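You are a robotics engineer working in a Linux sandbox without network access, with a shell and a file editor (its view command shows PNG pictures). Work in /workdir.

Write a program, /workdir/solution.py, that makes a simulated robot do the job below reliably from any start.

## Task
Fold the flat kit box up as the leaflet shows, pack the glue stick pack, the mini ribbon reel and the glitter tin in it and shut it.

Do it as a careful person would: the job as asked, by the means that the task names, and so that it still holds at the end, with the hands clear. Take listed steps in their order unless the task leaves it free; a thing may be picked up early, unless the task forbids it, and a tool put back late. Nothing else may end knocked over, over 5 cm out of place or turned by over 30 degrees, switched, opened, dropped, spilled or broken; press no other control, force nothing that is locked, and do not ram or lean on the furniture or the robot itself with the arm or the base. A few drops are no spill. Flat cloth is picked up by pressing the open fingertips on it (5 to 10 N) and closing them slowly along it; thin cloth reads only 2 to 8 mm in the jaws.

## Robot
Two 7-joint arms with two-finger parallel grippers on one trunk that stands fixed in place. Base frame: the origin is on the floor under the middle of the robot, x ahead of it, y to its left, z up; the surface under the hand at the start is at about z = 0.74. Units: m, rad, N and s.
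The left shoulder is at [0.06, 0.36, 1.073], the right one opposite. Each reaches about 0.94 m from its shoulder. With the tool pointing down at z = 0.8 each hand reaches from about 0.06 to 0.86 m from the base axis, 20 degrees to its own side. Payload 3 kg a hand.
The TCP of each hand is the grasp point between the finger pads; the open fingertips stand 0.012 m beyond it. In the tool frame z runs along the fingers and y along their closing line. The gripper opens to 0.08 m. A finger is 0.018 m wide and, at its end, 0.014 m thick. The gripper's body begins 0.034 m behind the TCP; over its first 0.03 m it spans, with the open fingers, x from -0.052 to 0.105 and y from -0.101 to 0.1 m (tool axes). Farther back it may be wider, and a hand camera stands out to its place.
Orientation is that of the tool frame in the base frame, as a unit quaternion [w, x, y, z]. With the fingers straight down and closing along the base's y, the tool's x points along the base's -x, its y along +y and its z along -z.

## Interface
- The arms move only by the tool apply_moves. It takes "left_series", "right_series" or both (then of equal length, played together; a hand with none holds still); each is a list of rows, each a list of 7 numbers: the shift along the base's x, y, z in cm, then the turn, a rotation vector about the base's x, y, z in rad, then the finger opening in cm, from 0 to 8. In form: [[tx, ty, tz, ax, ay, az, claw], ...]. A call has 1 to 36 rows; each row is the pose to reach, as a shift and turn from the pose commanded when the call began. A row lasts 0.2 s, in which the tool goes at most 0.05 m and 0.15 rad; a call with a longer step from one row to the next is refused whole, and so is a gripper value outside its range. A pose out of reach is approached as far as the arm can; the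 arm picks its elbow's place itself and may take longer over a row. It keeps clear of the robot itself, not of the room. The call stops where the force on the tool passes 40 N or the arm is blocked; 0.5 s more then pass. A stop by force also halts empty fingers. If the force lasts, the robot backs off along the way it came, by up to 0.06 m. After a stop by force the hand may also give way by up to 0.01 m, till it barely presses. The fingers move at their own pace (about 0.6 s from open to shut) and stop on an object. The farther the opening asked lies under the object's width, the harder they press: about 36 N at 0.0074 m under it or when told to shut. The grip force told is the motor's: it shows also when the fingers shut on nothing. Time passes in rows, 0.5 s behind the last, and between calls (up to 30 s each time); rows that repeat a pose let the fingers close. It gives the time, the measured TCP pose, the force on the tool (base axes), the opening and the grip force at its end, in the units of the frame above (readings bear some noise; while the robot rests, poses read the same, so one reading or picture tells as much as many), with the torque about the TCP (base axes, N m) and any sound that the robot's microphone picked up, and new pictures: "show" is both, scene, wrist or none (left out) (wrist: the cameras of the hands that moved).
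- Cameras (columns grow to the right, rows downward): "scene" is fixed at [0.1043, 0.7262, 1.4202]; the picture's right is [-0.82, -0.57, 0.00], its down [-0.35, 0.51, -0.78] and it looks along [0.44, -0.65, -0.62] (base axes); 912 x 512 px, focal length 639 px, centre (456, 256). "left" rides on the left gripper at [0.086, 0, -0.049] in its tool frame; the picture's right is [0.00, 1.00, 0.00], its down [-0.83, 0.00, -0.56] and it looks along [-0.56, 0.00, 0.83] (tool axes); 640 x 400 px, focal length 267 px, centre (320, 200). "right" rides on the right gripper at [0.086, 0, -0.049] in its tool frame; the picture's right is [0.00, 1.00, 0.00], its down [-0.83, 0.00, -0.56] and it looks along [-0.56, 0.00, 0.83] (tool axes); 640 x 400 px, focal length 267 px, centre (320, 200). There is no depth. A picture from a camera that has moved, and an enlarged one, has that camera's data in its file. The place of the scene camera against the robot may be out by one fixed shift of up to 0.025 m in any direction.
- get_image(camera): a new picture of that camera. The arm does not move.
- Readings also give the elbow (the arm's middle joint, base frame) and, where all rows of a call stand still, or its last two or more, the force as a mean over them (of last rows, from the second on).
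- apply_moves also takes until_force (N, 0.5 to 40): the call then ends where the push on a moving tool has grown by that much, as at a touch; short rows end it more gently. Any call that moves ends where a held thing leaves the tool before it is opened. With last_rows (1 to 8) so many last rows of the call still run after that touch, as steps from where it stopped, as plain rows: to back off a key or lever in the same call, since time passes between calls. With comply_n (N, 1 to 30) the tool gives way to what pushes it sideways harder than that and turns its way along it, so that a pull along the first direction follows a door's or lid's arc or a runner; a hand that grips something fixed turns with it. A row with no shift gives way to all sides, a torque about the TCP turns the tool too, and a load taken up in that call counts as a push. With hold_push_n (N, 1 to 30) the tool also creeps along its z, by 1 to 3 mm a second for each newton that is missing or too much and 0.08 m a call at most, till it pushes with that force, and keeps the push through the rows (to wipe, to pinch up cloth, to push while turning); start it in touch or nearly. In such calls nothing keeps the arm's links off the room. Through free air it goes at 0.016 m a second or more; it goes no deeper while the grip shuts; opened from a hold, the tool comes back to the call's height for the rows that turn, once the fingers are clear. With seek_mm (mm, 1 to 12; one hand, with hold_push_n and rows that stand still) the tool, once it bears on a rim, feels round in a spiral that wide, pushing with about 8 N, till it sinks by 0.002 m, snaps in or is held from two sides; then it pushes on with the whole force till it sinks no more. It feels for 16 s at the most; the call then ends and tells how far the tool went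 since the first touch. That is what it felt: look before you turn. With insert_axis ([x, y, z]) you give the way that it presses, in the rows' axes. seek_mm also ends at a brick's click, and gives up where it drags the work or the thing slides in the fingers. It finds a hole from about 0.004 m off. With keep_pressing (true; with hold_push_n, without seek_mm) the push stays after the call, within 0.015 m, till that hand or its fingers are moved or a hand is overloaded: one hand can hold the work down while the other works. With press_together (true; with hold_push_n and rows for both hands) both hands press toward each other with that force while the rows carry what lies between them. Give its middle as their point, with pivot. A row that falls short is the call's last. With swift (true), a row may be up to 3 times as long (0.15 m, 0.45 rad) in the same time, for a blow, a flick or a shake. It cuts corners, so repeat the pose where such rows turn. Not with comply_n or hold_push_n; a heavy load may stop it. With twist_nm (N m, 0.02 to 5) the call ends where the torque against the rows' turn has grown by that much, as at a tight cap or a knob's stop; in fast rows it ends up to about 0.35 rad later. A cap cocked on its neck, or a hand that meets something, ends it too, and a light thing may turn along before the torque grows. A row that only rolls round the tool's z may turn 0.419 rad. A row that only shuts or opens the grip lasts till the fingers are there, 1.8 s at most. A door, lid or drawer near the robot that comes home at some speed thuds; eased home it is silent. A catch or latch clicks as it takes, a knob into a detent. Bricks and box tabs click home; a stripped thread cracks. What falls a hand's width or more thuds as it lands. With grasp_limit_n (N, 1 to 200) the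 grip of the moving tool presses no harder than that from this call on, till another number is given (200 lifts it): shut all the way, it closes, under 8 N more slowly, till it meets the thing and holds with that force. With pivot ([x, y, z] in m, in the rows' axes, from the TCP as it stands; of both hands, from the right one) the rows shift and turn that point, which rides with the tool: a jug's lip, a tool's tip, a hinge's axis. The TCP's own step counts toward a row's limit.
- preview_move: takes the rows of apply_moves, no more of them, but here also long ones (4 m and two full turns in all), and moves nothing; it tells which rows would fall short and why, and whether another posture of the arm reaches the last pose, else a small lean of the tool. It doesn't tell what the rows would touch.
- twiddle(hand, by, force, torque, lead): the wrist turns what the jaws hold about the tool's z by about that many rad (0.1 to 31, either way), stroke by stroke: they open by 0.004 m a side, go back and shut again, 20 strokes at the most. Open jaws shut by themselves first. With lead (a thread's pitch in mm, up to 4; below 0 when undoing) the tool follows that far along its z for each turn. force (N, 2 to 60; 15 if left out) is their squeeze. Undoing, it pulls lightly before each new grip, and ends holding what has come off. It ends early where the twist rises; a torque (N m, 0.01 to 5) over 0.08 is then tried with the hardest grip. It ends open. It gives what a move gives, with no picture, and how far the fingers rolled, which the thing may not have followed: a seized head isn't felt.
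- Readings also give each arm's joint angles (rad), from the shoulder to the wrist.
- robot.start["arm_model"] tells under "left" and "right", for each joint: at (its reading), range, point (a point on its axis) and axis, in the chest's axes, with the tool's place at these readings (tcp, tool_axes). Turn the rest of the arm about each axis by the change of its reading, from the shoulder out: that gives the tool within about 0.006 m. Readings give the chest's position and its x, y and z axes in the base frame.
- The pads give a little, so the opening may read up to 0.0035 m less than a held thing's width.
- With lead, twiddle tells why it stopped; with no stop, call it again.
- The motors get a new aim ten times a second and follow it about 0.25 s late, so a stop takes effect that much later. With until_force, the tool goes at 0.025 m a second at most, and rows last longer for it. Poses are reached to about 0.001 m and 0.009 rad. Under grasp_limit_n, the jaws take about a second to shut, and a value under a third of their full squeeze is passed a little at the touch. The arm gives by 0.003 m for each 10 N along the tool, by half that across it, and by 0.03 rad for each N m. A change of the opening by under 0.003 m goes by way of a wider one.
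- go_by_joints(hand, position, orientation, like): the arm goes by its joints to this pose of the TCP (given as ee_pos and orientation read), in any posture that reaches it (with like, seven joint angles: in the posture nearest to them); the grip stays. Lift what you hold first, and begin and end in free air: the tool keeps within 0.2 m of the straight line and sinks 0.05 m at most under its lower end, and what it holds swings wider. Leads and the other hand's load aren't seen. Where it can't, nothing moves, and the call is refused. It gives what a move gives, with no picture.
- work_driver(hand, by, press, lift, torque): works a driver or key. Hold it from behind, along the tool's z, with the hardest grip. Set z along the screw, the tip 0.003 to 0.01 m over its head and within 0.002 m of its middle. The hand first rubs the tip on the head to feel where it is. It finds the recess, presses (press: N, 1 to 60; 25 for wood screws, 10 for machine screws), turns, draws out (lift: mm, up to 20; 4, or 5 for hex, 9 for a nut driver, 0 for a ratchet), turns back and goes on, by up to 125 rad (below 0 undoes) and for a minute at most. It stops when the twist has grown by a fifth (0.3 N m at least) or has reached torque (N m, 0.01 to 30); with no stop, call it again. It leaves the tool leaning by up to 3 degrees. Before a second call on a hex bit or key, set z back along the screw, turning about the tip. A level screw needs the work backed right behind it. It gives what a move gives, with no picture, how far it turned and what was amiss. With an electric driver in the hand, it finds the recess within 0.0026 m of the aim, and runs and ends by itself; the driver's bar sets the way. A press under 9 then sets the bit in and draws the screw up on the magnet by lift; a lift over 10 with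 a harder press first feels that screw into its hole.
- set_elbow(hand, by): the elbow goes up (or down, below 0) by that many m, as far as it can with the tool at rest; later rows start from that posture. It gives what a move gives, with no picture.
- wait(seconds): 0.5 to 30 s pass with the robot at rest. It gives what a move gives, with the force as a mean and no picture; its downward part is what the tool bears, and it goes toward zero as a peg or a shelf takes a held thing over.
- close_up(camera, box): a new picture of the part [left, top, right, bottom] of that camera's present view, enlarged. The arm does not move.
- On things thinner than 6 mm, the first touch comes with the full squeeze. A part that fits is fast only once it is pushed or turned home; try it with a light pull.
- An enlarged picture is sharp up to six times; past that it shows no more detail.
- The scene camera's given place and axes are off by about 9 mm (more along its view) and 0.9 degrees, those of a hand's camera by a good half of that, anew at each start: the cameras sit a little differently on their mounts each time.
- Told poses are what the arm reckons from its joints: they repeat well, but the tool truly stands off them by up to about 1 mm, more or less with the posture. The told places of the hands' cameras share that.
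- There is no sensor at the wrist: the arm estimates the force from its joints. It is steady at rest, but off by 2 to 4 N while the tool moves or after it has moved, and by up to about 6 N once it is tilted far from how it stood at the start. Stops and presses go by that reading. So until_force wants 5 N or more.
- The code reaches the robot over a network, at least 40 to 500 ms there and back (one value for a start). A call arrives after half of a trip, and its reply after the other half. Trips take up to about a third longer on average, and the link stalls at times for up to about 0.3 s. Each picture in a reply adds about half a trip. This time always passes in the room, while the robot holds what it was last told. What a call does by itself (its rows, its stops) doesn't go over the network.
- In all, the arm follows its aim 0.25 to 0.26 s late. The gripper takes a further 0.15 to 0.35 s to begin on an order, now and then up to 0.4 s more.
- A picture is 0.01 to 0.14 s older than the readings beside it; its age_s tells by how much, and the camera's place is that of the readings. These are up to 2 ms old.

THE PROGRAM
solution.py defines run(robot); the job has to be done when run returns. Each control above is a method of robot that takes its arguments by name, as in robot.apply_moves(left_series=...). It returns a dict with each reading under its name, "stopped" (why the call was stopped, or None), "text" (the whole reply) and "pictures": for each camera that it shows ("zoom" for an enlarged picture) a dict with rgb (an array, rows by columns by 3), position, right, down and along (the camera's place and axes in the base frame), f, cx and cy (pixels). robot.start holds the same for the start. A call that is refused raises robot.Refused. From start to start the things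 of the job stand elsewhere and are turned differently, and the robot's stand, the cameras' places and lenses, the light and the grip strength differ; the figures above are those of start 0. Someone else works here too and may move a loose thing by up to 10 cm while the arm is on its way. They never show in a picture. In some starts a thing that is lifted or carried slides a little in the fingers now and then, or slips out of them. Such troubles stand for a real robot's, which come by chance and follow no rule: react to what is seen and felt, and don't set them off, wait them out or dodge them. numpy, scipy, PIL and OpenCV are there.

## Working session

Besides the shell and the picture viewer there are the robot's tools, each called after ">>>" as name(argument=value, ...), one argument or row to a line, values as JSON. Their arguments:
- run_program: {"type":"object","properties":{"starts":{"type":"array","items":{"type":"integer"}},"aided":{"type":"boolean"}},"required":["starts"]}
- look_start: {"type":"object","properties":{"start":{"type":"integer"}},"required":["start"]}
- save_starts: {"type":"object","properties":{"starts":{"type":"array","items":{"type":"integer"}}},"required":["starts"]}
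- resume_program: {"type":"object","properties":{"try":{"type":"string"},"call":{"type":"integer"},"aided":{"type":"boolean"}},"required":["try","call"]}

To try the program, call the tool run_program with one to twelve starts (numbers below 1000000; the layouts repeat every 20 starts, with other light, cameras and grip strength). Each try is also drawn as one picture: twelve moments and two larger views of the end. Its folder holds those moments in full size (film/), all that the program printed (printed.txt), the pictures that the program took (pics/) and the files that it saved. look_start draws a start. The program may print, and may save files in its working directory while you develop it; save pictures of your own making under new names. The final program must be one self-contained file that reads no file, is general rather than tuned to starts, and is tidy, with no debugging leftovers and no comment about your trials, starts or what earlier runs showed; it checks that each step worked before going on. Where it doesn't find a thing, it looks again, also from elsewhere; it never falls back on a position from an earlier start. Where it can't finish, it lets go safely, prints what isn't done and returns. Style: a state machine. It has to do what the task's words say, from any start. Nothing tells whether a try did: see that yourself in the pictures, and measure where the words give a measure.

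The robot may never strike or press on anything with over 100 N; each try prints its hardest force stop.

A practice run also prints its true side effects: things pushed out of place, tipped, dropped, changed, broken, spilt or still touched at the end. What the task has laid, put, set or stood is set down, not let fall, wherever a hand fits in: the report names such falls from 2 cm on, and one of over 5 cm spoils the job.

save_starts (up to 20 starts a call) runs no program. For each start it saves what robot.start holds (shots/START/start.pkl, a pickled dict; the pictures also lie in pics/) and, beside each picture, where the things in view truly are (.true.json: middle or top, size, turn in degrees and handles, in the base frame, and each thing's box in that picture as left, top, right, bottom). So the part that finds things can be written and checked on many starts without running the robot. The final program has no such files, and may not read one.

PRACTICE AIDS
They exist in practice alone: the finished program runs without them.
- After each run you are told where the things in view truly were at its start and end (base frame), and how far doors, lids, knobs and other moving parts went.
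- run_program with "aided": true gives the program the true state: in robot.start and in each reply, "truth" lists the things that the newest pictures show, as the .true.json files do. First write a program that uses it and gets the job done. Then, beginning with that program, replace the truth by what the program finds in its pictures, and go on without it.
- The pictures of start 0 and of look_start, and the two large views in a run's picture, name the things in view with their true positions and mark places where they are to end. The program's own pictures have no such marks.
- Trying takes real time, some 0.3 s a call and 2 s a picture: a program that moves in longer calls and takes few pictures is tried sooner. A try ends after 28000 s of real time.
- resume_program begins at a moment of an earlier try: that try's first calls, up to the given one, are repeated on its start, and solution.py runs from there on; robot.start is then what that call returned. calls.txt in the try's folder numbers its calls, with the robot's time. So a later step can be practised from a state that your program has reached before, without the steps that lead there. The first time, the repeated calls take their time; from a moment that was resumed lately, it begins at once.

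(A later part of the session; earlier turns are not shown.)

```bash
cd /workdir; cat dev/lib2.py
```

```text
Z=np.array([0,0,1.]); X=np.array([1.,0,0]); Y=np.array([0,1.,0])
def tip_to(d,a): return rot(np.cross(Z,d),a)
def tool(cam,lean=0,toward=None,tilt=0):
    cam=np.asarray(cam,float); R=tip_to(cam,lean)@np.column_stack([cam,np.cross(-Z,cam),-Z])
    return R if toward is None else tip_to(toward,tilt)@R
def touch(g,b,h,depth=.015,f=6,d=(0,0,-1)):
    g.play({h:[(g.cmd[h][0]+b.R@np.array(d)*depth,)]},step=.002,until_force=f)
    return g.last['stopped'] is not None
def st(g,tag,cams=('scene',)):
    return state(g,tag,cams)
def getbox(g,cams=('left','right','scene')):
    T=[]
    for c in cams: g.pic(c); T+=g.truth
    return Box(T)
class Panel:
    def __init__(s,o,u,L): s.o=np.array([*o,1.5]); s.u=np.array([*u,0.]); s.L=L
    def at(s,a,r,along=(0,0,0)):
        c,sn=cs(a); return s.o+np.asarray(along,float)+r*(c*s.u+sn*Z)
NEAR=Panel((-86.5,0),(-1,0),45); FAR=Panel((86.5,0),(1,0),45)
def pry(g,b,h,pn,along,name,cam_out=True,N=15,w=40,top=40,sw=10):
    R=tool(pn.u,0) if cam_out else tool(-pn.u,0); tip=(-9 if cam_out else 9,0,12); L=pn.L
    o=pn.o*[1,1,0]+along; u=b.R@pn.u
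    P=lambda r,z: b.pose(o+r*pn.u+z*Z,R,tip,w)
    fly(g,h,P(L+7,110),sw)
    for k in range(4):
        g.play({h:[P(L+7,5)]}); touch(g,b,h,.010)
        touch(g,b,h,.024,6,-pn.u); sh(g,b,h,'edge',tip)
        p0=g.cmd[h][0].copy()
        rows=[(p0,)]*8+[(p0+L/1000*((cs(a)[0]-1)*u+cs(a)[1]*Z),) for a in np.arange(3,top+1,3.5)]
        g.play({h:rows},hold_push_n=N,insert_axis=list(-u)); sh(g,b,h,'s1',tip); ok=g.F(h)@u>6
        if g.last['stopped']: raise Abort()
        p=g.cmd[h][0]; g.play({h:[(p+Z*(0 if ok else .005),),(P(L+12,30)[0],),(None,)]}); g.sync(h); T=st(g,'rel1',(h,))
        if ok: return
    raise Abort()
def lift(g,b,h,pn,along,cam,lean,name,top=95):
    R=tool(cam,lean,pn.u,2.7); sg=np.sign(R[:,1]@pn.u); tip=(8.5,40*sg,12); L=pn.L
    o=pn.o*[1,1,0]+along
    P=lambda r,z,w=80: b.pose(o+r*pn.u+z*Z,R,tip,w)
    z0=4
    up(g,h,.08); fly(g,h,P(L+8,110)); g.play({h:[P(L+8,z0)]})
    A=(15,20,30,40,50,60,70,80,88,top)
    g.play({h:[P(L-4,z0)]+[P(L*cs(a)[0]+1.5*cs(a)[1]-np.interp(a,(15,30,50,70),(7,6,4,2)),max(z0,L*cs(a)[1]-5)) for a in A]},step=.008); sh(g,b,h,'s2',tip); st(g,'s2',(h,))
def pinch_pose(b,pn,a,r,along,cam,lean,w=None):
    return b.pose(pn.at(a,r,along),tool(cam,lean,pn.u,90-a),(8.5,0,12),w)
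def hold(g,b,h,pt,Rb,f=20,tip=(8.5,0,12),w=0,n=6):
    x,y,z=pt
    fly(g,h,b.pose((x,y,z+110),Rb,tip,w)); g.play({h:[b.pose((x,y,z+5),Rb,tip,w)]}); touch(g,b,h,.012)
    g.play({h:[(None,)]*n},hold_push_n=f,keep_pressing=True,insert_axis=[0,0,-1]); sh(g,b,h,'hold',tip)
def up(g,h,d=.06,w=None): g.play({h:[(g.cmd[h][0]+[0,0,d],None,w)]})
def take(g,b,h,pn,along,cam,lean,r=28):
    R=tool(cam,lean); sg=np.sign(R[:,1]@pn.u)
    g.play({h:[b.pose(pn.at(90,r,along),R,(8.5,40*sg,12),80),b.pose(pn.at(90,r,along),R,(8.5,10*sg,12),20),pinch_pose(b,pn,90,r,along,cam,lean,0),(None,),(None,)]},step=.01); sh(g,b,h,'pinch')
    if g.last[h+'_gripper_width']<.001: raise Abort()
def ear(g,b,h,s,e,a,lean=20,wend=14,z=20):
    R=tool(e*Y,lean); sg=-np.sign(R[0,1]*s); w=62
    tip=(0,sg*(w/2+7),12)
    H=np.array([s*(86.5+28*cs(a)[0]),e*(78.5-4),z])
    def C(f,r=35,d=12):
        c,sn=cs(f); return H+np.array([-s*(r*sn-d*c),e*(r*c+d*sn),0])
    p0=C(-18)
    fly(g,h,b.pose(p0+[0,0,100],R,tip,w))
    g.play({h:[b.pose(p0,R,tip,w)]})
    g.play({h:[b.pose(C(f),R,tip,w) for f in range(0,141,20)]},step=.014)
    q=np.array([s*(88-wend/2),e*(78.5-35),z])
    g.play({h:[b.pose(q,R,(0,0,12),wend),(None,),(None,)]},step=.004); st(g,'sq',(h,))
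    g.play({h:[(None,None,.05),(None,),(g.cmd[h][0]+[0,0,.09],)]}); st(g,'rest',(h,))
FRONT=Panel((0,-81.5),(0,-1),95.5)
def release(g,b,h,pn,along,cam,lean,a=78):
    g.play({h:[pinch_pose(b,pn,a,28,along,cam,lean),(None,None,.04)]}); up(g,h,.09)
def overfold(g,b,h,pn,along,cam,lean,top=152,r=33):
    R=tool(cam,lean,pn.u,2.7); sg=np.sign(R[:,1]@pn.u); tip=(8.5,40*sg,12)
    def P(a,r):
        c,s=cs(a); return b.pose(pn.at(a,r,along)+1.5*(s*pn.u-c*Z),R,tip,80)
    g.play({h:[P(a,np.interp(a,(95,120),(38,r))) for a in list(range(100,top,10))+[top]]+[(None,)]},step=.004); sh(g,b,h,'over',tip); st(g,'over',(h,))
    g.play({h:[P(a,r) for a in (135,120,105,90,75)]},step=.008); st(g,'rest',(h,))
def front1(g,b,h='right',w=30):
    pn=FRONT; tip=(-9,0,12); L=pn.L; u=b.R@pn.u; o=pn.o*[1,1,0]
    P=lambda r,z,lean=0: b.pose(o+r*pn.u+z*Z,tool(pn.u,lean),tip,w)
    fly(g,h,P(L+9,110))
    g.play({h:[P(L+9,5)]}); touch(g,b,h,.010)
    touch(g,b,h,.024,6,-pn.u); sh(g,b,h,'edge',tip)
    p0=g.cmd[h][0].copy()
    H=[0]*6+[1,2,3,4,5,7,9,11,13,15]
    g.play({h:[(p0+(Z*z-u*z*z/130)/1000,) for z in H]},hold_push_n=14,insert_axis=list(-u)); sh(g,b,h,'up',tip); st(g,'',(h,))
    g.play({h:[P(r,z) for r,z in ((88,21),(83,27),(77,32),(72,36))]},step=.003); sh(g,b,h,'p',tip); st(g,'',(h,))
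    g.play({h:[P(L+4,35),P(L+9,5)]}); g.sync(h); st(g,'rest',(h,))
    g.play({h:[P(*a) for a in ((L+5,3,0),(89,7,0),(80,18,4),(71,27,10))]+[P(75*cs(a)[0],75*cs(a)[1],min(22,a/2)) for a in range(30,111,10)]},step=.006); sh(g,b,h,'p',tip); st(g,'',(h,))
    for r,z,l in ((-33,62,28),(-36,54,30),(-37,46,30),(-35,38,30)):
        g.play({h:[P(r,z,l)]},step=.003); sh(g,b,h,'p',tip); st(g,'',(h,))
        if g.last['stopped']: raise Abort()
    g.play({h:[P(-30,70,30),P(-10,120,25)]}); st(g,'rest',(h,'left'))

def ear(g,b,h,s,e,a,lean=20,wend=14,z=20,dbg=False):
    R=tool(e*Y,lean); sg=-np.sign(R[0,1]*s)
    H=np.array([s*(86.5+28*cs(a)[0]),e*(78.5-4),z])
    def C(f,r=35,d=12):
        c,sn=cs(f); return H+np.array([-s*(r*sn-d*c),e*(r*c+d*sn),0])
    def P(f,w): return b.pose(C(f),R,(0,sg*(w/2+7),12),w)
    def Q(f,outer): return P(f,outer-s*C(f)[0]-7)
    p0=P(-18,48)
    fly(g,h,(p0[0]+[0,0,.1],p0[1],p0[2]))
    g.play({h:[p0]})
    path=[P(f,48) for f in (0,20,40,60,80,95)]+[Q(f,o) for f,o in ((105,98),(112,90),(125,90),(140,90))]
    if dbg:
        for q in path: g.play({h:[q]},step=.007); st(g,'',(h,))
    else: g.play({h:path},step=.007)
    q=np.array([s*(88-wend/2),e*(78.5-35),z])
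    g.play({h:[b.pose(q,R,(0,0,12),wend),(None,),(None,)]},step=.004); st(g,'sq',(h,))
    back=[Q(f,o) for f,o in ((140,90),(125,90),(112,90),(95,92))]
    g.play({h:back+[(None,),(back[-1][0]+[0,0,.09],)]},step=.01); st(g,'rest',(h,))
def earhold(g,b,h='left',lean=12):
    R=tool(Y,lean); P=lambda z,w: b.pose((0,78.5,z),R,(0,0,12),w)
    fly(g,h,P(130,80)); g.play({h:[P(62,80)]})
    touch(g,b,h,.014); sh(g,b,h,'eartouch'); z=tipb(g,b,h)[2]; st(g,'',(h,))
    for k in (1,2,3,4):
        g.play({h:[P(z+(43.5-z)*k/4,80-6*k),(None,)]}); sh(g,b,h,'ear'); st(g,'',(h,))
    g.play({h:[(None,)]*5},hold_push_n=14,keep_pressing=True,insert_axis=[0,0,-1]); sh(g,b,h,'hold'); st(g,'',(h,))
def front2(g,b,h='right'):
    def A(r,z,t,w): return b.pose((0,-81.5-r,z),tool(-X,0,-Y,t),(0,w/2+14,12),w)
    def B(y,z,t,w=None):
        w=(y+83.3)/cs(t)[0] if w is None else w
        return b.pose((0,y,z),tool(-X,0,-Y,t),(0,w/2,12),w)
    fly(g,h,A(70,130,20,36))
    g.play({h:[A(62,50,20,36)]})
    for grp in ([A(68*cs(a)[0],68*cs(a)[1],20,36) for a in (50,60,70,80,90,100)],[A(-25,64,20,36)],[A(-36,60,20,36)],[B(-52,52,20,36)],[B(-50,45,20)],[B(-52,35,18)],[B(-56,29,14)],[B(-61,25,9)],[B(-67,22,4)],[B(-73,21,0)],[B(-74,21,0,8),(None,)]):
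        g.play({h:grp},step=.004); sh(g,b,h,'p'); st(g,'',(h,))
        if g.last['stopped']: raise Abort()
    g.play({h:[(None,None,.03),(None,)]}); st(g,'open',(h,)); up(g,h,.08); st(g,'up',(h,))
def earhold(g,b,h='left',lean=12):
    R=tool(Y,lean); P=lambda z,w: b.pose((0,78.5,z),R,(0,0,12),w)
    fly(g,h,P(130,80)); g.play({h:[P(56,80)]})
    touch(g,b,h,.014); sh(g,b,h,'eartouch'); z=tipb(g,b,h)[2]; st(g,'',(h,))
    for k in (0,1,2,3,4):
        g.play({h:[P(z-2+(38.5-z)*k/4,80-5.5*k),(None,)]}); sh(g,b,h,'ear'); st(g,'',(h,))
    g.play({h:[(None,)]*5},hold_push_n=14,keep_pressing=True,insert_axis=[0,0,-1]); sh(g,b,h,'hold'); st(g,'',(h,))
def front2(g,b,h='right'):
    def A(r,z,t,w): return b.pose((0,-81.5-r,z),tool(-X,0,-Y,t),(0,w/2+12,12),w)
    def B(th,d,t,w=None):
        c,s=cs(th-180); y=-75.5+d*c+1.5*s; z=50-d*s+1.5*c
        w=(y+83.3)/cs(t)[0] if w is None else w
        return b.pose((0,y,z),tool(-X,0,-Y,t),(0,w/2,12),w)
    fly(g,h,A(70,130,20,50))
    g.play({h:[A(72,56,20,50)]})
    def go(*grp):
        g.play({h:list(grp)},step=.004); sh(g,b,h,'p'); st(g,'',(h,))
        if g.last['stopped']: raise Abort()
        print(*[n for n in g.last['text'].split('\n') if 'lick' in n])
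    go(*[A(78*cs(a)[0],78*cs(a)[1],20,50) for a in (50,60,70,80,90,100,110)])
    go(A(-44,66,20,50)); go(B(175,39,20)); go(B(200,37,20)); go(B(220,35,15))
    g.play({'left':[(g.cmd['left'][0]+[0,0.02,.06],),b.pose((0,200,150),tool(Y,20))]})
    go(B(235,33.5,10)); go(B(248,32.5,5)); go(B(259,31.5,2)); go(B(270,31,0),(None,)); go(B(270,31,0,6.5),(None,),(None,))
    p=g.cmd[h][0]; go((p-[0,0,.005],),(None,))
    g.play({h:[(None,None,.06),(None,)]}); st(g,'open',(h,)); up(g,h,.08); st(g,'up',(h,))
def earhold(g,b,h='left',lean=22):
    R=tool(Y,lean); P=lambda z,w: b.pose((0,78.5,z),R,(2,0,12),w)
    fly(g,h,P(130,80)); g.play({h:[P(56,80)]})
    touch(g,b,h,.014); sh(g,b,h,'eartouch',(2,0,12)); z=tipb(g,b,h,(2,0,12))[2]
    g.play({h:[q for k in range(5) for q in (P(z-2+(38.5-z)*k/4,80-5.5*k),(None,))]}); sh(g,b,h,'ear',(2,0,12)); st(g,'',(h,))
    g.play({h:[(None,)]*5},hold_push_n=14,keep_pressing=True,insert_axis=[0,0,-1]); sh(g,b,h,'hold',(2,0,12)); st(g,'',(h,))
def front2(g,b,h='right',ln=-18,zh=49):
    def A(r,z,t,w): return b.pose((0,-81.5-r,z),tool(-X,0,-Y,t),(0,w/2+12,12),w)
    def B(th,d,t,w=None,l=0):
        c,s=cs(th-180); y=-75+d*c+1.5*s; z=zh-d*s+1.5*c
        w=(y+83.3)/cs(t)[0] if w is None else w
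        return b.pose((0,-83.3+w*cs(t)[0],z),tool(-X,l,-Y,t),(0,w/2,12),w)
    fly(g,h,A(70,130,20,50))
    g.play({h:[A(72,56,20,50)]})
    def go(*grp,step=.004):
        for k in range(3):
            g.play({h:list(grp)},step=step)
            if 'left the tool' not in str(g.last['stopped']): break
        sh(g,b,h,'p'); st(g,'',(h,))
        if g.last['stopped']: raise Abort()
        print(*[n for n in g.last['text'].split('\n') if 'lick' in n or 'sound' in n])
    go(*[A(78*cs(a)[0],78*cs(a)[1],20,50) for a in (50,60,70,80,90,100,110)],A(-44,66,20,50),B(175,39,20),B(200,37,20))
    go(B(220,35,15)); go(B(235,33.5,10)); go(B(248,32.5,5)); go(B(259,31.5,2)); go(B(270,31,0,7),(None,),(None,))
    go(B(270,31,0,10),(None,),B(270,31,0,10,ln))
    for d in (36,38,40,42,44):
        go(B(270,d,0,10,ln),(None,),step=.002)
        if g.F(h)[2]>26: break
    g.play({h:[B(270,31,0,10,ln),(None,None,.06),(None,)]}); st(g,'open',(h,)); up(g,h,.08); st(g,'up',(h,))

def hinged(b,o,deg,pose):
    R=b.R@Rx(deg)@b.R.T; c=b.P(*o); return (c+R@(pose[0]-c),R@pose[1],pose[2])
BH=np.array([0,81.5,1.5])
def mv(g,b,h,*path,step=.01,tag='p',cams=None,**kw):
    for k in range(3):
        g.play({h:list(path)},step=step,**kw)
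        if 'left the tool' not in str(g.last['stopped']): break
    sh(g,b,h,tag); st(g,'',cams or (h,))
    if g.last['stopped'] and 'until_force' not in kw: raise Abort()
def anchor(g,b,h='right',z=20):
    P=lambda z,w: b.pose((0,-78,z),tool(-X,0),(0,0,12),w)
    fly(g,h,P(120,30)); g.play({h:[P(z,30),P(z,0),(None,),(None,)]}); sh(g,b,h,'anchor')
def press(g,h,n=20): g.play({h:[(None,)]*6},hold_push_n=n,keep_pressing=True,insert_axis=[0,0,-1])
def backwall(g,b):
    def P(a,lean,k=20,out=0):
        c,s=cs(a); E=BH+(234.5+out)*np.array([0,c,s])+1.5*np.array([0,s,-c]); c,s=cs(max(a,90-lean))
        return b.pose(E-k*np.array([0,c,s]),tool(Y,lean),(-8.5,0,12),30)
    fly(g,'left',b.pose((0,360,130),tool(Y,30),(-8.5,0,12),30))
    p0=tuple(g.cmd['right'])
    mv(g,b,'right',hinged(b,(0,-83,0),6.5,p0),(None,),tag='tilted',cams=('left',))
    mv(g,b,'left',P(7.5,30,out=20),P(7.5,30,out=2),P(10,30),step=.02)
    mv(g,b,'right',p0,cams=('left',)); press(g,'right')
    mv(g,b,'left',P(15,35),P(20,42),P(25,45))
    mv(g,b,'left',*[P(a,45) for a in range(30,91,10)],(None,),step=.02)
    mv(g,b,'left',*[P(a,45) for a in range(80,39,-10)],P(36,45,out=40),step=.02)
def tuck(g,b,h,o,u,L,cam,beta0,h0=27,top=175,tilt=0):
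    o=np.array([*o,1.5]); u=np.array([*u,0.]); arm=o[1]-81.5
    def T(x,z,t,w,hh,finger):
        R=tool(cam,0,u,t); sg=np.sign(R[:,1]@u)*finger
        return hinged(b,BH,np.degrees(np.arcsin(hh/arm)),b.pose(o+x*u+z*Z,R,(0,sg*w/2,12),w))
    def W(th,hh,c=15,gap=0):
        cc,s=cs(th); v=np.array([L*cc+1.5*s+8,L*s-1.5*cc-1.5]); n=np.linalg.norm(v)
        t=np.degrees(np.arcsin(c/n)-np.arctan2(v[1],v[0]))
        return T(-8,1.5+max(0,-14*cs(t)[1]),t,np.sqrt(n*n-c*c)+gap,hh,-1)
    def A(th,t,w,r=29):
        cc,s=cs(th); E=np.array([L*cc+1.5*s,L*s-1.5*cc])
        if th<90-t: q=E-(L-r)*np.array(cs(t)[::-1])
        else: q=np.array([r*cc+1.5*s,r*s-1.5*cc])
        return T(q[0],q[1],t,w,0,1)
    H=lambda a: arm*cs(a)[1]
    p0=b.pose((0,-78,20),tool(-X,0),(0,0,12),0)
    if tilt: g.play({'right':[hinged(b,(0,-83,0),tilt,p0),(None,)]})
    first=W(0,H(beta0),gap=12); fly(g,h,(first[0]+[0,0,.04],first[1],first[2]))
    mv(g,b,h,*[W(0,H(a),gap=12) for a in np.linspace(beta0,12,5)],W(0,h0,gap=12),step=.02,tag='down')
    mv(g,b,h,W(0,h0),W(5,h0*.9),W(10,h0*.8),W(20,h0*.5),step=.003)
    if tilt: g.play({'right':[p0]}); press(g,'right')
    mv(g,b,h,W(30,h0*.2),W(40,1),step=.003)
    mv(g,b,h,A(50,-10,45,24),A(60,-8,55,25),A(75,-8,65,27),A(90,-8,70),step=.004)
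    mv(g,b,h,*[A(a,-8,70) for a in range(100,151,10)],A(160,-5,70),A(top,0,70),(None,),step=.004,tag='flat')
    mv(g,b,h,*[A(a,0,70,34) for a in (160,140,120,100,80)],step=.01,tag='back')
    up(g,h,.1); st(g,'rest',(h,))

def turned(b,o,Rb,pose):
    R=b.R@Rb@b.R.T; c=b.P(*o); return (c+R@(pose[0]-c),R@pose[1],pose[2])
def mv2(g,b,paths,step=.004,tag='p',**kw):
    g.play(paths,step=step,**kw)
    for h in paths: sh(g,b,h,tag)
    st(g,'',('left',))
    if g.last['stopped']: raise Abort()
def wing(g,b,s,piv,top=175,L=38,by=235,roll=22,lean=10):
    h='left'; o=np.array([s*82,by,1.5]); u=s*X
    p0=b.pose((0,-78,20),tool(-X,0),(0,0,12),0)
    rl=lambda r,pose: turned(b,(-s*piv,0,0),Ry(-s*r),pose)
    def T(x,z,t,w,finger):
        R=tool(Y,lean,u,t); sg=np.sign(R[:,1]@u)*finger
        return b.pose(o+x*u+z*Z,R,(8.5,sg*w/2,12),w)
    def W(th,dz=0,c=15,gap=0):
        cc,sn=cs(th); v=np.array([L*cc+1.5*sn+8,L*sn-1.5*cc-1.5]); n=np.linalg.norm(v)
        t=np.degrees(np.arcsin(c/n)-np.arctan2(v[1],v[0]))
        return T(-8,dz+1.5+max(0,-14*cs(t)[1]),t,np.sqrt(n*n-c*c)+gap,-1)
    def A(th,t,w,r=29):
        cc,sn=cs(th); E=np.array([L*cc+1.5*sn,L*sn-1.5*cc])
        q=E-(L-r)*np.array(cs(t)[::-1]) if th<90-t else np.array([r*cc+1.5*sn,r*sn-1.5*cc])
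        return T(q[0],q[1],t,w,1)
    first=rl(roll,W(0,50,gap=10)); fly(g,h,first)
    g.play({'right':[rl(r,p0) for r in np.linspace(0,roll,4)]+[(None,)]}); sh(g,b,'right','rolled'); st(g,'',(h,))
    def both(*a,**k): mv2(g,b,{'left':[rl(r,q) for r,q in a],'right':[rl(r,p0) for r,q in a]},**k)
    mv(g,b,h,rl(roll,W(0,1,gap=16)),step=.02,tag='down')
    both((roll,W(0,1)),(roll,W(5,1)),(roll*.85,W(10,1)),(roll*.6,W(20,1)),step=.005)
    both((roll*.3,W(30,1)),(0,W(42,1)),step=.005)
    mv(g,b,'right',(p0[0]-[0,0,.007],),(None,),tag='press',cams=('left',))
    mv(g,b,h,A(50,-10,45,24),A(60,-8,55,25),A(75,-8,65,27),A(90,-8,70),step=.004)
    mv(g,b,h,*[A(a,-8,70) for a in range(100,151,10)],A(160,-5,70),A(top,0,70),(None,),step=.004,tag='flat')
    mv(g,b,h,*[A(a,0,70,34) for a in (160,140,120,100,80)],step=.01,tag='back')
    up(g,h,.1); st(g,'rest',(h,))

def unpress(g,h,d=.009): up(g,h,d); g.play({h:[(None,)]}); g.sync(h)

def wing(g,b,s,piv,top=175,L=38,by=235,roll=38,lean=10,psi=48):
    h='left'; o=np.array([s*82,by,1.5]); u=s*X
    p0=b.pose((0,-78,20),tool(-X,0),(0,0,12),0)
    rl=lambda r,pose: turned(b,(-s*piv,0,0),Ry(-s*r),pose)
    def T(x,z,t,w):
        R=tool(Y,lean,u,t); sg=np.sign(R[:,1]@u)
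        return b.pose(o+x*u+z*Z,R,(4,sg*w/2,12),w)
    def W(th,c=14,gap=0,w=None):
        cc,sn=cs(th); E=np.array([L*cc+1.5*sn,L*sn-1.5*cc]); t=psi-th; ct,s_t=cs(t)
        q=E-c*np.array([s_t,ct])+gap*np.array([ct,-s_t])
        return T(q[0],q[1]+.5,t,w or (3+c*cs(psi)[0])/cs(psi)[1]-1)
    def A(th,t,w,r=29):
        cc,sn=cs(th); E=np.array([L*cc+1.5*sn,L*sn-1.5*cc])
        q=E-(L-r)*np.array(cs(t)[::-1]) if th<90-t else np.array([r*cc+1.5*sn,r*sn-1.5*cc])
        return T(q[0],q[1],t,w)
    fly(g,h,rl(roll,W(0,-40,6,56)))
    g.play({'right':[rl(r,p0) for r in np.linspace(0,roll,5)]+[(None,)]}); sh(g,b,'right','rolled')
    def both(*a,**k): mv2(g,b,{'left':[rl(r,q) for r,q in a],'right':[rl(r,p0) for r,q in a]},**k)
    mv(g,b,h,rl(roll,W(0,14,6,56)),rl(roll,W(0,14,2,35)),rl(roll,W(0)),(None,),step=.02,tag='down')
    both(*[(roll*(1-a/60),W(a)) for a in (5,10,15,20,30)],step=.008)
    both(*[(roll*(1-a/60),W(a)) for a in (40,50,60)],step=.008)
    press(g,'right',28); sh(g,b,'right','press')
    mv(g,b,h,A(60,-12,35,24),A(65,-8,55,25),A(75,-8,65,27),A(90,-8,70),step=.004)
    mv(g,b,h,*[A(a,-8,70) for a in range(100,151,10)],A(160,-5,70),A(top,0,70),(None,),step=.004,tag='flat')
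    mv(g,b,h,*[A(a,0,70,34) for a in (160,140,120,100,80)],step=.01,tag='back')
    up(g,h,.1); st(g,'rest',(h,)); unpress(g,'right',.012); sh(g,b,'right')

def wing(g,b,s,piv,top=175,L=38,by=235,roll=38,lean=10):
    h='left'; o=np.array([s*82,by,1.5]); u=s*X
    p0=b.pose((0,-78,20),tool(-X,0),(0,0,12),0)
    rl=lambda r,pose: turned(b,(-s*piv,0,0),Ry(-s*r),pose)
    def T(x,z,t,w):
        R=tool(Y,lean,u,t); sg=np.sign(R[:,1]@u)
        return b.pose(o+x*u+z*Z,R,(4,sg*w/2,12),w)
    def W(th,psi=90,c=16,gap=0,w=None):
        cc,sn=cs(th); E=np.array([L*cc+1.5*sn,L*sn-1.5*cc]); t=psi-th; ct,s_t=cs(t)
        q=E-c*np.array([s_t,ct])+gap*np.array([ct,-s_t]); w=w or (3+c*cs(psi)[0])/cs(psi)[1]
        p,R,_=T(q[0],q[1],t,w); return p,R,max(0,w-3)/1000
    def A(th,t,w,r=29):
        cc,sn=cs(th); E=np.array([L*cc+1.5*sn,L*sn-1.5*cc])
        q=E-(L-r)*np.array(cs(t)[::-1]) if th<90-t else np.array([r*cc+1.5*sn,r*sn-1.5*cc])
        return T(q[0],q[1],t,w)
    fly(g,h,rl(roll,W(0,48,-40,6,60)))
    g.play({'right':[rl(r,p0) for r in np.linspace(0,roll,5)]+[(None,)]}); sh(g,b,'right','rolled')
    def both(*a,**k): mv2(g,b,{'left':[rl(r,q) for r,q in a],'right':[rl(r,p0) for r,q in a]},**k)
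    mv(g,b,h,rl(roll,W(0,48,16,6,60)),rl(roll,W(0,48,16,2,35)),rl(roll,W(0,48)),(None,),step=.02,tag='down')
    mv(g,b,h,*[rl(roll,W(a,48+a)) for a in (7,14,21,28,35,42)],(None,),(None,),step=.008,tag='pinch')
    both(*[(roll*(80-a)/38,W(a)) for a in (50,60,70,80)],step=.012)
    press(g,'right',28); sh(g,b,'right','press')
    mv(g,b,h,W(90),W(100),W(108),step=.004)
    mv(g,b,h,A(108,-16,20,23),A(105,-8,70,24),A(105,-8,70),*[A(a,-8,70) for a in range(110,151,10)],A(160,-5,70),A(top,0,70),(None,),step=.004,tag='flat')
    mv(g,b,h,*[A(a,0,70,34) for a in (160,140,120,100,80)],step=.01,tag='back')
    up(g,h,.1); st(g,'rest',(h,)); unpress(g,'right',.016); sh(g,b,'right')

def flatten(g,b,s,by=220,zend=4):
    h='left'; o=np.array([s*82,by,0]); u=s*X
    def T(x,z,t=0,w=40):
        R=tool(Y,0,u,t); sg=np.sign(R[:,1]@u)
        return b.pose(o+x*u+z*Z,R,(0,sg*w/2,12),w)
    g.play({h:[T(32,80,0,60),T(32,35,0,60)]}); press(g,'right',28)
    mv(g,b,h,T(0,35,0,60),T(-10,33),T(-18,27),T(-24,19),step=.004)
    mv(g,b,h,T(-28,11),T(-30,zend),(None,),step=.004,tag='flat')
    mv(g,b,h,T(-31,15),T(-26,26),T(-15,36),T(0,42),T(10,45),T(10,100),tag='rest'); unpress(g,'right',.016)
def lidpose(b,B,Ld,s,lean,out=0,w=0):
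    c,sn=cs(B); H=BH+45*np.array([0,c,sn]); c,sn=cs(B+Ld)
    return b.pose(H+s*np.array([0,c,sn])+(1.5+out)*np.array([0,sn,-c]),tool(Y,lean),(-8.5,0,12),w)

def P0(b): return b.pose((0,-78,20),tool(-X,0),(0,0,12),0)
def backwall(g,b,end=234.5,first=True):
    def P(a,lean,k=20,out=0,ld=0):
        H=BH+45*np.array([0,*cs(a)]); c,s=cs(a+ld); E=H+(end-45+out)*np.array([0,c,s])+1.5*np.array([0,s,-c]); c,s=cs(max(a+ld,90-lean))
        return b.pose(E-k*np.array([0,c,s]),tool(Y,lean),(-8.5,0,12),30)
    fly(g,'left',b.pose((0,end+125,130),tool(Y,30),(-8.5,0,12),30))
    mv(g,b,'right',hinged(b,(0,-83,0),7,P0(b)),(None,),tag='tilted',cams=('left',))
    mv(g,b,'left',P(8,35,out=40),P(8,35,out=3),P(12,35),step=.02)
    mv(g,b,'right',P0(b),cams=('left',))
    mv(g,b,'left',P(15,38),P(20,42),P(25,45),*[P(a,45) for a in range(30,91,10)],P(90,45,ld=10),P(90,45,ld=20),(None,),step=.02,tag='upright')
    mv(g,b,'left',P(90,45,ld=10),*[P(a,45) for a in range(90,49,-10)],P(45,45,out=40),step=.02,tag='rest')
def hook(L,th,psi=90,c=16,gap=0,w=None):
    cc,sn=cs(th); E=np.array([L*cc+1.5*sn,L*sn-1.5*cc]); t=psi-th; ct,s_t=cs(t)
    q=E-c*np.array([s_t,ct])+gap*np.array([ct,-s_t])
    return q[0],q[1],t,w or (3+c*cs(psi)[0])/cs(psi)[1]
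def flap(g,b,top=95):
    h='left'; o=np.array([0,279,1.5])
    def W(beta,*a,**k):
        x,z,t,w=hook(37,*a,**k); R=tool(-X,0,Y,t); sg=np.sign(R[:,1]@Y)
        p,R,_=hinged(b,BH,beta,b.pose(o+x*Y+z*Z,R,(0,sg*w/2,12),w)); return p,R,max(0,w-3)/1000
    fly(g,h,W(64,0,48,-25,6,50))
    mv(g,b,h,*[W(a,0,48,16,6,50) for a in (64,55,45,35,25)],W(25,0,48,16,2,35),W(25,0,48),(None,),step=.02,tag='down')
    mv(g,b,h,*[W(25,a,48+a) for a in (7,14,21,28,35,42)],(None,),(None,),step=.008,tag='pinch')
    mv(g,b,h,*[W(25*(top-a)/(top-42),a) for a in np.linspace(50,top,6)],(None,),step=.012,tag='fold')
    mv(g,b,h,W(0,80),W(1,70),W(1,70,90,16,15,45),(None,)); up(g,h,.09); st(g,'rest',(h,))
def wing(g,b,s,piv,L=38,by=230,roll=38,lean=10):
    h='left'; o=np.array([s*82,by,1.5]); u=s*X; p0=P0(b)
    rl=lambda r,pose: turned(b,(-s*piv,0,0),Ry(-s*r),pose)
    def T(x,z,t,w):
        R=tool(Y,lean,u,t); sg=np.sign(R[:,1]@u)
        return b.pose(o+x*u+z*Z,R,(4,sg*w/2,12),w)
    def W(*a,**k):
        p,R,w=T(*hook(L,*a,**k)); return p,R,max(0,w-.003)
    fly(g,h,rl(roll,W(0,48,-40,6,60)))
    g.play({'right':[rl(r,p0) for r in np.linspace(0,roll,5)]+[(None,)]})
    def both(*a,**k): mv2(g,b,{'left':[rl(r,q) for r,q in a],'right':[rl(r,p0) for r,q in a]},**k)
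    mv(g,b,h,rl(roll,W(0,48,16,6,60)),rl(roll,W(0,48,16,2,35)),rl(roll,W(0,48)),(None,),step=.02,tag='down')
    mv(g,b,h,*[rl(roll,W(a,48+a)) for a in (7,14,21,28,35,42)],(None,),(None,),step=.008,tag='pinch')
    both(*[(max(0,roll*(80-a)/38),W(a)) for a in (50,60,70,80,90,100,108)],step=.012)
    mv(g,b,h,W(95),W(80),T(14,24,0,45),T(32,30,0,60),tag='open')
    flatten(g,b,s,by-10)
def flatten(g,b,s,by=220,zend=4):
    h='left'; o=np.array([s*82,by,0]); u=s*X
    def T(x,z,t=0,w=40):
        R=tool(Y,0,u,t); sg=np.sign(R[:,1]@u)
        return b.pose(o+x*u+z*Z,R,(0,sg*w/2,12),w)
    g.play({h:[T(32,35,0,60)]}); press(g,'right',28)
    mv(g,b,h,T(0,35,0,60),T(-10,33),T(-18,27),T(-24,19),step=.004)
    mv(g,b,h,T(-28,11),T(-30,zend),(None,),step=.004,tag='flat')
    mv(g,b,h,T(-31,15),T(-26,26),T(-15,36),T(0,42),T(10,45),T(10,100),tag='rest'); unpress(g,'right',.016)
    g.play({'right':[P0(b),(None,)]})
def shut(g,b,cam=-X):
    h='left'
    def C(B,Ld,s,t,out=0):
        H=BH+45*np.array([0,*cs(B)]); c,sn=cs(B+Ld); q=H+s*np.array([0,c,sn])+(1.5+out)*np.array([0,sn,-c])
        R=tool(cam,0,Y,t); sg=-np.sign(R[:,1]@Y); outer=t<180-B-Ld
        return b.pose(q,R,(0,sg*(40+(13 if outer else 0)),12),80)
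    def K(phi,dy=0,c=9):
        t=phi+np.degrees(np.arctan((c+1.5)/80)); R=tool(cam,0,Y,t); sg=np.sign(R[:,1]@Y)
        return b.pose(np.array([0,81.5+dy,46.5])+1.5*np.array([0,cs(t)[0],-cs(t)[1]]),R,(0,sg*40,12-c),80)
    g.play({'right':[(None,None,.03),(None,)]}); up(g,'right',.06); b.update(sum([(g.pic(c),g.truth)[1] for c in('left','right','scene')],[]))
    R=tool(-Y,35); P=lambda z: b.pose((0,-79,z),R,(8.5,0,12),70)
    fly(g,'right',P(110)); g.play({'right':[P(54)]}); touch(g,b,'right'); press(g,'right',15); sh(g,b,'right','top',(8.5,0,12))
    fly(g,h,C(45,5,190,55,20))
    mv(g,b,h,C(45,5,140,55,10),C(55,8,140,55),C(70,10,135,55),C(85,15,125,52),C(90,30,110,48),step=.02)
    mv(g,b,h,C(90,40,95,45),C(90,50,80,42),K(32,4),K(27,1),(None,),step=.015,cams=('right',))
    g.play({'right':[(g.cmd['right'][0]+[0,0,.009],),(g.cmd['right'][0]+b.R@[0,-.05,.012],)]}); g.sync('right'); st(g,'free',('right',))
    def Fp(phi,fl,r=29,out=0):
        H=np.array([0,81.5-152.5*cs(phi)[0],46.5+152.5*cs(phi)[1]]); c,sn=cs(phi-fl)
        return b.pose(H+r*np.array([0,-c,sn])+(1.5+out)*np.array([0,sn,c]),tool(-Y,45),(-8.5,0,12),70)
    Q=lambda y,z: b.pose((0,y,z),tool(-Y,45),(-8.5,0,12),70)
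    mv(g,b,'right',Q(-125,75),Q(-115,115),Fp(27,45,29,5),step=.02)
    for ph,fl in ((26,60),(24,72),(22,84),(19,94),(17,100)):
        mv2(g,b,{'right':[Fp(ph,fl),(None,)],h:[K(ph),(None,)]},step=.005); st(g,'',('right',))
    for ph in (14,11):
        mv(g,b,h,K(ph),(None,),step=.003,cams=('right',))
    look(g,'right',b.P(0,-60,50),.12,'in')
    mv(g,b,'right',Q(-90,66),Q(-140,100))
    for ph in (6,2,0,-1.5):
        mv(g,b,h,K(ph),(None,),step=.003,cams=('right',))
    g.play({h:[K(0,5),K(5,8)]}); up(g,h,.08); st(g,'end',('right','left'))
    g.last=g.r.wait(seconds=20); st(g,'waited',('right','left'))
    look(g,'scene',b.P(0,0,40),.2,'end'); look(g,'right',b.P(0,-60,50),.12,'end')
```

```bash
cd /workdir; cat dev/kin.py; cat dev/p25.py; cat dev/p15.py; cat dev/p16.py; cat dev/p17.py; cat dev/p18.py; cat dev/mk dev/lg dev/pv dev/last
```

```text
from scipy.optimize import least_squares
class Kin:
    def __init__(s,start,h):
        m=start['arm_model'][h]; A=np.array(start['chest axes']).T; c=np.array(start['chest position'])
        s.at=np.array(m['at']); s.lim=np.array(m['range']); s.pt=np.array(m['point'])@A.T+c; s.ax=np.array(m['axis'])@A.T
        s.ax/=np.linalg.norm(s.ax,axis=1)[:,None]
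        s.tcp=A@m['tcp']+c; s.R0=A@np.array(m['tool_axes']).T; s.side=1 if h=='left' else -1
    def fk(s,q):
        R=np.eye(3); t=np.zeros(3); pts=[]
        for Ri,p in zip(Rot.from_rotvec(s.ax*(q-s.at)[:,None]).as_matrix(),s.pt):
            pts.append(R@p+t); t=t+R@(p-Ri@p); R=R@Ri
        return R@s.tcp+t,R@s.R0,np.array(pts)
    def swivel(s,pts):
        a=unit(pts[4]-pts[0]); up=unit(np.array([0,0,1.])-a*a[2]); e=pts[3]-pts[0]
        return np.arctan2(s.side*e@np.cross(up,a),e@up)
    def ik(s,p,R,swivel=10):
        d=p-s.pt[0]; az=np.arctan2(d[1],d[0]); yaw=np.arctan2(-R[1,1]*0-R[0,1],R[1,1])
        j7=s.side*(yaw-az); j7=(j7-s.lim[6].mean()+np.pi)%(2*np.pi)-np.pi+s.lim[6].mean()
        q0=np.clip([-s.side*az,.4,0,2.1,0,.7,j7],s.lim[:,0]+.16,s.lim[:,1]-.16)
        def res(q):
            pp,RR,pts=s.fk(q)
            return np.r_[(pp-p)*100,Rot.from_matrix(RR@R.T).as_rotvec()*20,(s.swivel(pts)-np.radians(swivel))*.5,.03*(q-q0)]
        r=least_squares(res,q0,bounds=(s.lim[:,0]+.15,s.lim[:,1]-.15),max_nfev=60)
        return r.x,np.linalg.norm(r.fun[:6])
def Rquat(R):
    x,y,z,w=Rot.from_matrix(R).as_quat(); return [float(w),float(x),float(y),float(z)]
def fly(g,h,pose,swivel=10):
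    p,R,w=pose
    q,e=Kin(START,h).ik(p,R,swivel)
    if e>.1: print('IK err',e)
    try: g.last=g.r.go_by_joints(hand=h,position=[float(v) for v in p],orientation=Rquat(R),like=[float(v) for v in q])
    except g.r.Refused as ex: print('REFUSED',h,str(ex)[:200]); raise Abort()
    g.cmd[h][0]=np.array(p); g.cmd[h][1]=R
    if g.last['stopped']: print('FLY',g.last['stopped']); raise Abort()
    print('fly',h[0],np.round(q,2),'got',np.round(g.last[h+'_joint angles'],2),'e',np.round((g.pose(h)[0]-p)*1000,1))
    if w is not None: g.play({h:[(None,None,w)]})
START=pickle.load(open('/workdir/shots/1/start.pkl','rb'))
def main(robot):
    g=Rig(robot); b=getbox(g); g.cmd['left'][2]=.058
    anchor(g,b); b=getbox(g); b.c+=[0,.08,0]; g.play({'right':[P0(b),(None,)]},step=.02); b=getbox(g)
    backwall(g,b); b=getbox(g)
    flap(g,b); b=getbox(g)
    wing(g,b,-1,120); b=getbox(g)
    wing(g,b,1,88); b=getbox(g)
    backwall(g,b,197.5)
    shut(g,b)
def main(robot):
    g=Rig(robot); b=Box(robot.start['truth'])
    hold(g,b,'left',(42,20,3),tool(Y,30),20,w=60)
    pry(g,b,'right',NEAR,-35*Y,'left side'); b=getbox(g,('right',))
    al=-30*Y
    lift(g,b,'right',NEAR,al,-Y,20,'left side')
    overfold(g,b,'right',NEAR,al,-Y,20)
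    take(g,b,'right',NEAR,al,-Y,20)
    g.play({'left':[(g.cmd['left'][0]+[0,0.02,.04],),b.pose((50,200,150),tool(Y,20))]})
    b=getbox(g)
    b.c=b.c+[-.03,0,0]
    g.play({'right':[pinch_pose(b,NEAR,90,28,al,-Y,20),(None,)]},step=.02)
    g.play({'right':[pinch_pose(b,NEAR,a,28,al,-Y,20) for a in (90,100,110,118,123)]+[(None,)]}); sh(g,b,'right','over')
    b=getbox(g)
    pry(g,b,'left',FAR,30*Y,'right side',False,N=18); b=getbox(g,('left',))
    lift(g,b,'left',FAR,25*Y,Y,20,'right side')
    g.play({'right':[pinch_pose(b,NEAR,a,28,al,-Y,20) for a in (118,110,100,90)]+[(None,)]})
    overfold(g,b,'left',FAR,25*Y,Y,20); up(g,'left',.09)
    b=getbox(g); st(g,'sides',('left','right','scene'))
    ear(g,b,'left',1,1,85)
    ear(g,b,'left',-1,1,90)
    release(g,b,'right',NEAR,-30*Y,-Y,20,88)
    fly(g,'right',b.pose((0,-120,130),tool(-Y,20)))
    b=getbox(g)
    hold(g,b,'left',(0,28,3),tool(Y,6),20,w=80)
    ear(g,b,'right',1,-1,85)
    ear(g,b,'right',-1,-1,85)
    b=getbox(g); st(g,'ears',('left','right','scene'))
    front1(g,b)
def main(robot):
    g=Rig(robot); b=getbox(g); al=-30*Y
    overfold(g,b,'left',FAR,25*Y,Y,20,top=168); up(g,'left',.09)
    b=getbox(g); st(g,'sides',('left','right','scene'))
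    g.last=robot.wait(seconds=20); st(g,'waited',('left',))
    ear(g,b,'left',1,1,84,dbg=True)
    ear(g,b,'left',-1,1,90)
    release(g,b,'right',NEAR,-30*Y,-Y,20,88); st(g,'released',('right',))
    fly(g,'right',b.pose((0,-120,130),tool(-Y,20)))
    b=getbox(g)
    hold(g,b,'left',(0,28,3),tool(Y,4),20,w=80); st(g,'held',('right','left'))
    ear(g,b,'right',1,-1,84)
    ear(g,b,'right',-1,-1,80,dbg=True)
    b=getbox(g); st(g,'ears',('left','right','scene'))
    front1(g,b)
def main(robot):
    g=Rig(robot); b=getbox(g); h='right'
    P=lambda r,z,lean=0: b.pose((0,-81.5-r,z),tool(-Y,lean),(-9,0,12),30)
    g.play({h:[P(-10,85,22),P(30,90,22),P(50,130,20)]}); st(g,'rest',(h,'left'))
    up(g,'left',.09); b=getbox(g)
    earhold(g,b)
    b=getbox(g)
    front2(g,b)
    up(g,'left',.09); st(g,'end',('left','right'))
    look(g,'scene',b.P(0,-20,20),.15,'end'); look(g,'right',b.P(0,-70,20),.12,'end')
def main(robot):
    g=Rig(robot); b=getbox(g); h='right'; g.cmd['left'][2]=.058
    P=lambda z: b.pose((0,-76,z),tool(-X,0),(0,0,12),0)
    g.play({h:[P(90),(None,),(None,),P(57)]}); touch(g,b,h); sh(g,b,h,'touch')
    for n in (12,18,24,30):
        g.play({h:[(None,)]*5},hold_push_n=n,insert_axis=[0,0,-1],keep_pressing=True); sh(g,b,h,'p'); st(g,'',(h,)); print([l for l in g.last['text'].split('\n') if not l.startswith(('time','left','right','chest'))])
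    up(g,h,.08); st(g,'up',(h,)); up(g,'left',.09); st(g,'up',('left','right'))
    look(g,'scene',b.P(0,-20,20),.15,'end'); look(g,'right',b.P(0,-70,20),.12,'end'); look(g,'left',b.P(0,-70,20),.12,'end')
#!/bin/sh
cd /workdir; cat dev/lib0.py dev/lib1.py dev/lib2.py dev/kin.py "$@" > solution.py; python3 -m py_compile solution.py
#!/bin/bash
cd /workdir; cut -c1-${1:-190} $(dev/last)log.txt | grep -v '^fly' | sed -E 's/ (lf|rf|lb|rb|F|T|I|B|Lid|lw|rw|fl)=-?[01]\b//g; s/ (lf|rf|lb|rb)=(89|9[0-3])\b//g; s/ (L|R|F|T|I)=(8[5-9]|9[0-5])\b//g; s/ e \[0. 0. 0.\]//; s/\[ +/[/g; s/ +/ /g' | grep -v "^ *$" | awk '/^##/{printf " %s",$0;next}{printf "\n%s",$0}END{print ""}'; tail -1 $(dev/last)calls.txt; tail -5 $(dev/last)printed.txt | cut -c1-250
#!/usr/bin/env python3
import sys,glob,subprocess
from PIL import Image
d=subprocess.check_output('/workdir/dev/last').decode().strip()
fs=[f for a in sys.argv[1:] for f in sorted(glob.glob(d+'pics/'+a+'*.png'))]
print([f.split('/')[-1] for f in fs])
n=len(fs); c=min(n,3); W=Image.new('RGB',(640*c,400*((n+c-1)//c)))
for k,f in enumerate(fs): W.paste(Image.open(f).resize((640,400)),(640*(k%c),400*(k//c)))
W.save('/workdir/pics/tmp.png')
#!/bin/bash
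ls -d /workdir/runs/*/ | sort -V | tail -${1:-1}
```

```bash
cd /workdir; dev/lg 170 | head -40; ls $(dev/last)pics | head -40; sed -n 275,305p $(dev/last)calls.txt | cut -c1-150
```

```text
anchor r [-0.2 -77.5 19.5] e [-0.2 0.5 -0.5] F [-1. -0.4 0.6] w 9.4 39.0
tilted r [0.1 -80.2 20.6] e [0.1 0.4 0.1] F [-0.9 0.7 1. ] w 9.2 39.2 ## 17 t6 lb=88 B=-2
p l [-0.1 307.5 27.1] e [-0. 0.9 -0.5] F [0.7 1.3 -0.9] w 30.2 0.1 ## 19 t6
p r [0.4 -78.1 20.3] e [0.4 -0.1 0.3] F [-1.5 -0.1 0. ] w 9.2 38.8 ## 21 t0 Lid=7
upright l [0.2 30.7 200.4] e [0.2 -0.2 0.1] F [2.7 0.8 -1.2] w 30.2 0.1 ## 23 t1 B=91 Lid=19 fl=2
rest l [-0.4 268.6 174.5] e [-0.4 0.1 0.1] F [1.4 -0.3 -2. ] w 30.2 0.1 ## 25 t0 lb=88 Lid=4 fl=2
down l [0.5 279.5 88.4] e [0.5 -0.4 0.2] F [1.6 -0.4 1. ] w 15.3 0.1 ## 32 t0
pinch l [-0. 269. 104.6] e [-0. 0.2 0.3] F [1.3 0.8 -0.4] w 0.0 26.1 ## 34 t0
fold l [-0.1 277.1 22.3] e [-0. -0.1 -0.1] F [0.7 -2.2 -0.1] w 0.0 27.1 ## 36 t0
p l [0.1 280.2 26.6] e [0.1 0.1 -0.2] F [2.1 -0.3 0.6] w 42.1 0.0 ## 38 t0 ## 40 rest t0 Lid=2
down l [-56.8 225.9 134.4] e [0.5 -0.2 0.1] F [1.6 -0. 0.3] w 15.6 3.4 ## 48 t38 lb=88 lw=6
pinch l [-42. 226.2 147.6] e [0.1 0.2 -0.3] F [0.8 -2.4 0.2] w 3.6 11.6 ## 50 t39 lb=88 lw=36
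p l [-75.1 226.7 23.5] e [-0.1 0.6 0.4] F [-2. -0.1 1.3] w 3.0 9.1
p r [0. -77.9 20.4] e [0. 0.2 0.4] F [0.7 -0.4 0. ] w 9.2 39.4 ## 52 t0 lb=88 lw=106
open l [-84.4 225.7 32.4] e [-0.4 -0.4 0.2] F [0.7 -1.1 0.2] w 60.1 0.0 ## 54 t0 lb=88 B=3 Lid=2 lw=54
p l [-39.3 219.6 20.2] e [-1.4 -0.4 1.2] F [-2.6 -1.6 4.3] w 40.7 1.3 ## 58 t0 lb=88 lw=133
flat l [-31.4 219.8 6.3] e [0.5 -0.2 2.3] F [0.6 -0. 6.2] w 40.2 0.0 ## 60 t0 lw=172
rest l [-72. 220.2 99.7] e [-0.1 0.3 -0.3] F [-1.1 -0.6 -0.6] w 40.3 0.0 ## 62 t0 lb=88 lw=91
down l [63.8 226.4 113.9] e [-0.3 0.4 -0.7] F [-0. -1.4 0.5] w 15.0 4.4 ## 73 t38 rw=3
pinch l [49. 226.1 127.9] e [0.1 -0. -0.3] F [0.8 -0.5 -2.2] w 2.3 38.7 ## 75 t37 rw=41
p l [75.4 226.1 22.7] e [0.5 0.1 -0.4] F [1.2 -0.3 -0.1] w 2.3 39.4
p r [0.2 -77.9 19.9] e [0.2 0.1 -0.1] F [-1.4 0.9 0.2] w 9.4 39.3 ## 77 t0 rw=107
open l [83.6 226. 32.5] e [-0.3 -0.1 0.3] F [-0. -1.9 0.3] w 59.5 0.1 ## 79 t0 Lid=2 rw=54
p l [38. 219.6 21.1] e [-0.1 -0.4 2.1] F [1.9 -1.5 6.1] w 40.0 1.2 ## 83 t0 lw=91 rw=141
flat l [31.6 219.8 6.6] e [-0.5 -0.2 2.6] F [-0.7 -0.4 8.7] w 39.9 0.1 ## 85 t0 lw=91 rw=172
rest l [72.3 220.7 100.5] e [0.3 0.7 0.5] F [0.7 -1.1 -0.7] w 39.9 0.1 ## 87 t0 rw=92
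tilted r [0.6 -80.7 20.8] e [0.6 -0.2 0.3] F [-0.6 0.5 -0.9] w 9.2 38.8 ## 97 t7 lb=88 Lid=2 lw=91
p l [0.2 272.2 20.2] e [0.2 1.8 0.3] F [1.6 4.8 1. ] w 29.9 0.1 ## 99 t4 Lid=6 lw=91 rw=92 fl=6
p r [0.7 -78.7 20.4] e [0.7 -0.8 0.4] F [0.4 -1.9 -0.8] w 9.2 39.0 ## 101 t0 Lid=6 lw=91 rw=92 fl=4
upright l [-0.3 43.9 165.5] e [-0.4 0.2 0. ] F [-0.2 1.6 0.2] w 30.0 0.1 ## 103 t0 B=91 Lid=20 lw=91 rw=92
rest l [0. 242.2 148.5] e [0. -0.2 0.3] F [1.4 -0.8 -1. ] w 29.9 0.0 ## 105 t0 Lid=6 lw=91 rw=92
top r [0.6 -78.5 49. ] F [-2.9 -0.6 15.1] w 70.2 0.1
NOTE ['stopped in row 15 (left hand): the force on the tool passed its limit at 49 N (the readings are from after the stop); the commanded pose is now the measured one']
p l [3.7 100.4 127.6] F [3.8 5.2 3.1] w 80.0 0.5 ## 119 t1 lb=88 B=3 Lid=40 rw=92
ABORT
377 523.3 s get_image
301_zoom.json
301_zoom.png
302_left.json
302_left.png
303_right.json
303_right.png
304_scene.json
304_scene.png
308_left.json
308_left.png
309_right.json
309_right.png
310_scene.json
310_scene.png
312_left.json
312_left.png
313_right.json
313_right.png
314_scene.json
314_scene.png
318_left.json
318_left.png
320_left.json
320_left.png
322_left.json
322_left.png
324_left.json
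324_left.png
327_left.json
327_left.png
328_left.json
328_left.png
329_right.json
329_right.png
330_scene.json
330_scene.png
334_left.json
334_left.png
336_left.json
336_left.png
275 368.5 s get_image
276 371.1 s apply_moves
277 371.3 s get_image
278 372.7 s apply_moves
279 372.9 s get_image
280 378.8 s apply_moves
281 379.0 s get_image
282 382.8 s apply_moves
283 383.0 s get_image
284 383.2 s get_image
285 383.6 s get_image
286 383.9 s get_image
287 388.7 s go_by_joints
288 389.9 s apply_moves
289 393.4 s apply_moves
290 393.6 s get_image
291 396.0 s apply_moves
292 396.2 s get_image
293 399.4 s apply_moves
294 399.6 s get_image
295 401.8 s apply_moves
296 402.0 s get_image
297 403.4 s apply_moves
298 403.6 s get_image
299 403.9 s get_image
300 404.2 s get_image
301 404.5 s get_image
302 407.5 s go_by_joints
303 408.8 s apply_moves
304 411.6 s apply_moves
305 414.0 s apply_moves
```

```bash
cd /workdir; grep -n '##' $(dev/last)log.txt | head -14; dev/pv 327 328 330 334 336 338
```

```text
5:## 17  t6 L=91 R=91 lf=90 rf=90 lb=88 rb=91 F=90 T=93 I=87 B=-2 Lid=-1 fl=0
7:## 19  t6 L=91 R=91 lf=90 rf=90 rb=91 F=90 T=93 I=88 Lid=1 lw=1 rw=0 fl=0
9:## 21  t0 L=91 R=91 lf=90 rf=90 rb=91 F=90 T=93 I=88 Lid=7 lw=1 rw=0 fl=0
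11:## 23  t1 L=91 R=91 lf=90 rf=90 F=90 T=93 I=87 B=91 Lid=19 lw=1 rw=0 fl=2
13:## 25  t0 L=91 R=91 lf=90 rf=90 lb=88 rb=91 F=90 T=93 I=88 Lid=4 lw=1 fl=2
16:## 32  t0 L=91 R=91 lf=90 rf=90 F=90 T=93 I=88 Lid=1 lw=1 rw=0 fl=1
18:## 34  t0 L=91 R=91 lf=90 rf=90 F=90 T=93 I=88 Lid=1 lw=1 rw=0 fl=1
20:## 36  t0 L=91 R=91 lf=90 rf=90 F=90 T=93 I=88 Lid=1 lw=1 rw=0 fl=1
22:## 38  t0 L=91 R=91 lf=90 rf=90 F=90 T=93 I=88 Lid=1 lw=1 rw=0 fl=1
23:## 40 rest t0 L=91 R=91 lf=90 rf=90 F=90 T=93 I=88 Lid=2 lw=1 rw=0 fl=1
26:## 48  t38 L=91 R=91 lf=90 rf=90 lb=88 F=90 T=93 I=88 B=0 Lid=0 lw=6 fl=1
28:## 50  t39 L=91 R=91 lf=90 rf=90 lb=88 F=90 T=93 I=88 B=1 Lid=0 lw=36 fl=1
31:## 52  t0 L=91 R=91 lf=90 rf=90 lb=88 F=90 T=93 I=88 B=0 Lid=0 lw=106 fl=1
33:## 54  t0 L=91 R=91 lf=90 rf=90 lb=88 F=90 T=93 I=88 B=3 Lid=2 lw=54 fl=1
['327_left.png', '328_left.png', '330_scene.png', '334_left.png', '336_left.png', '338_left.png']
```

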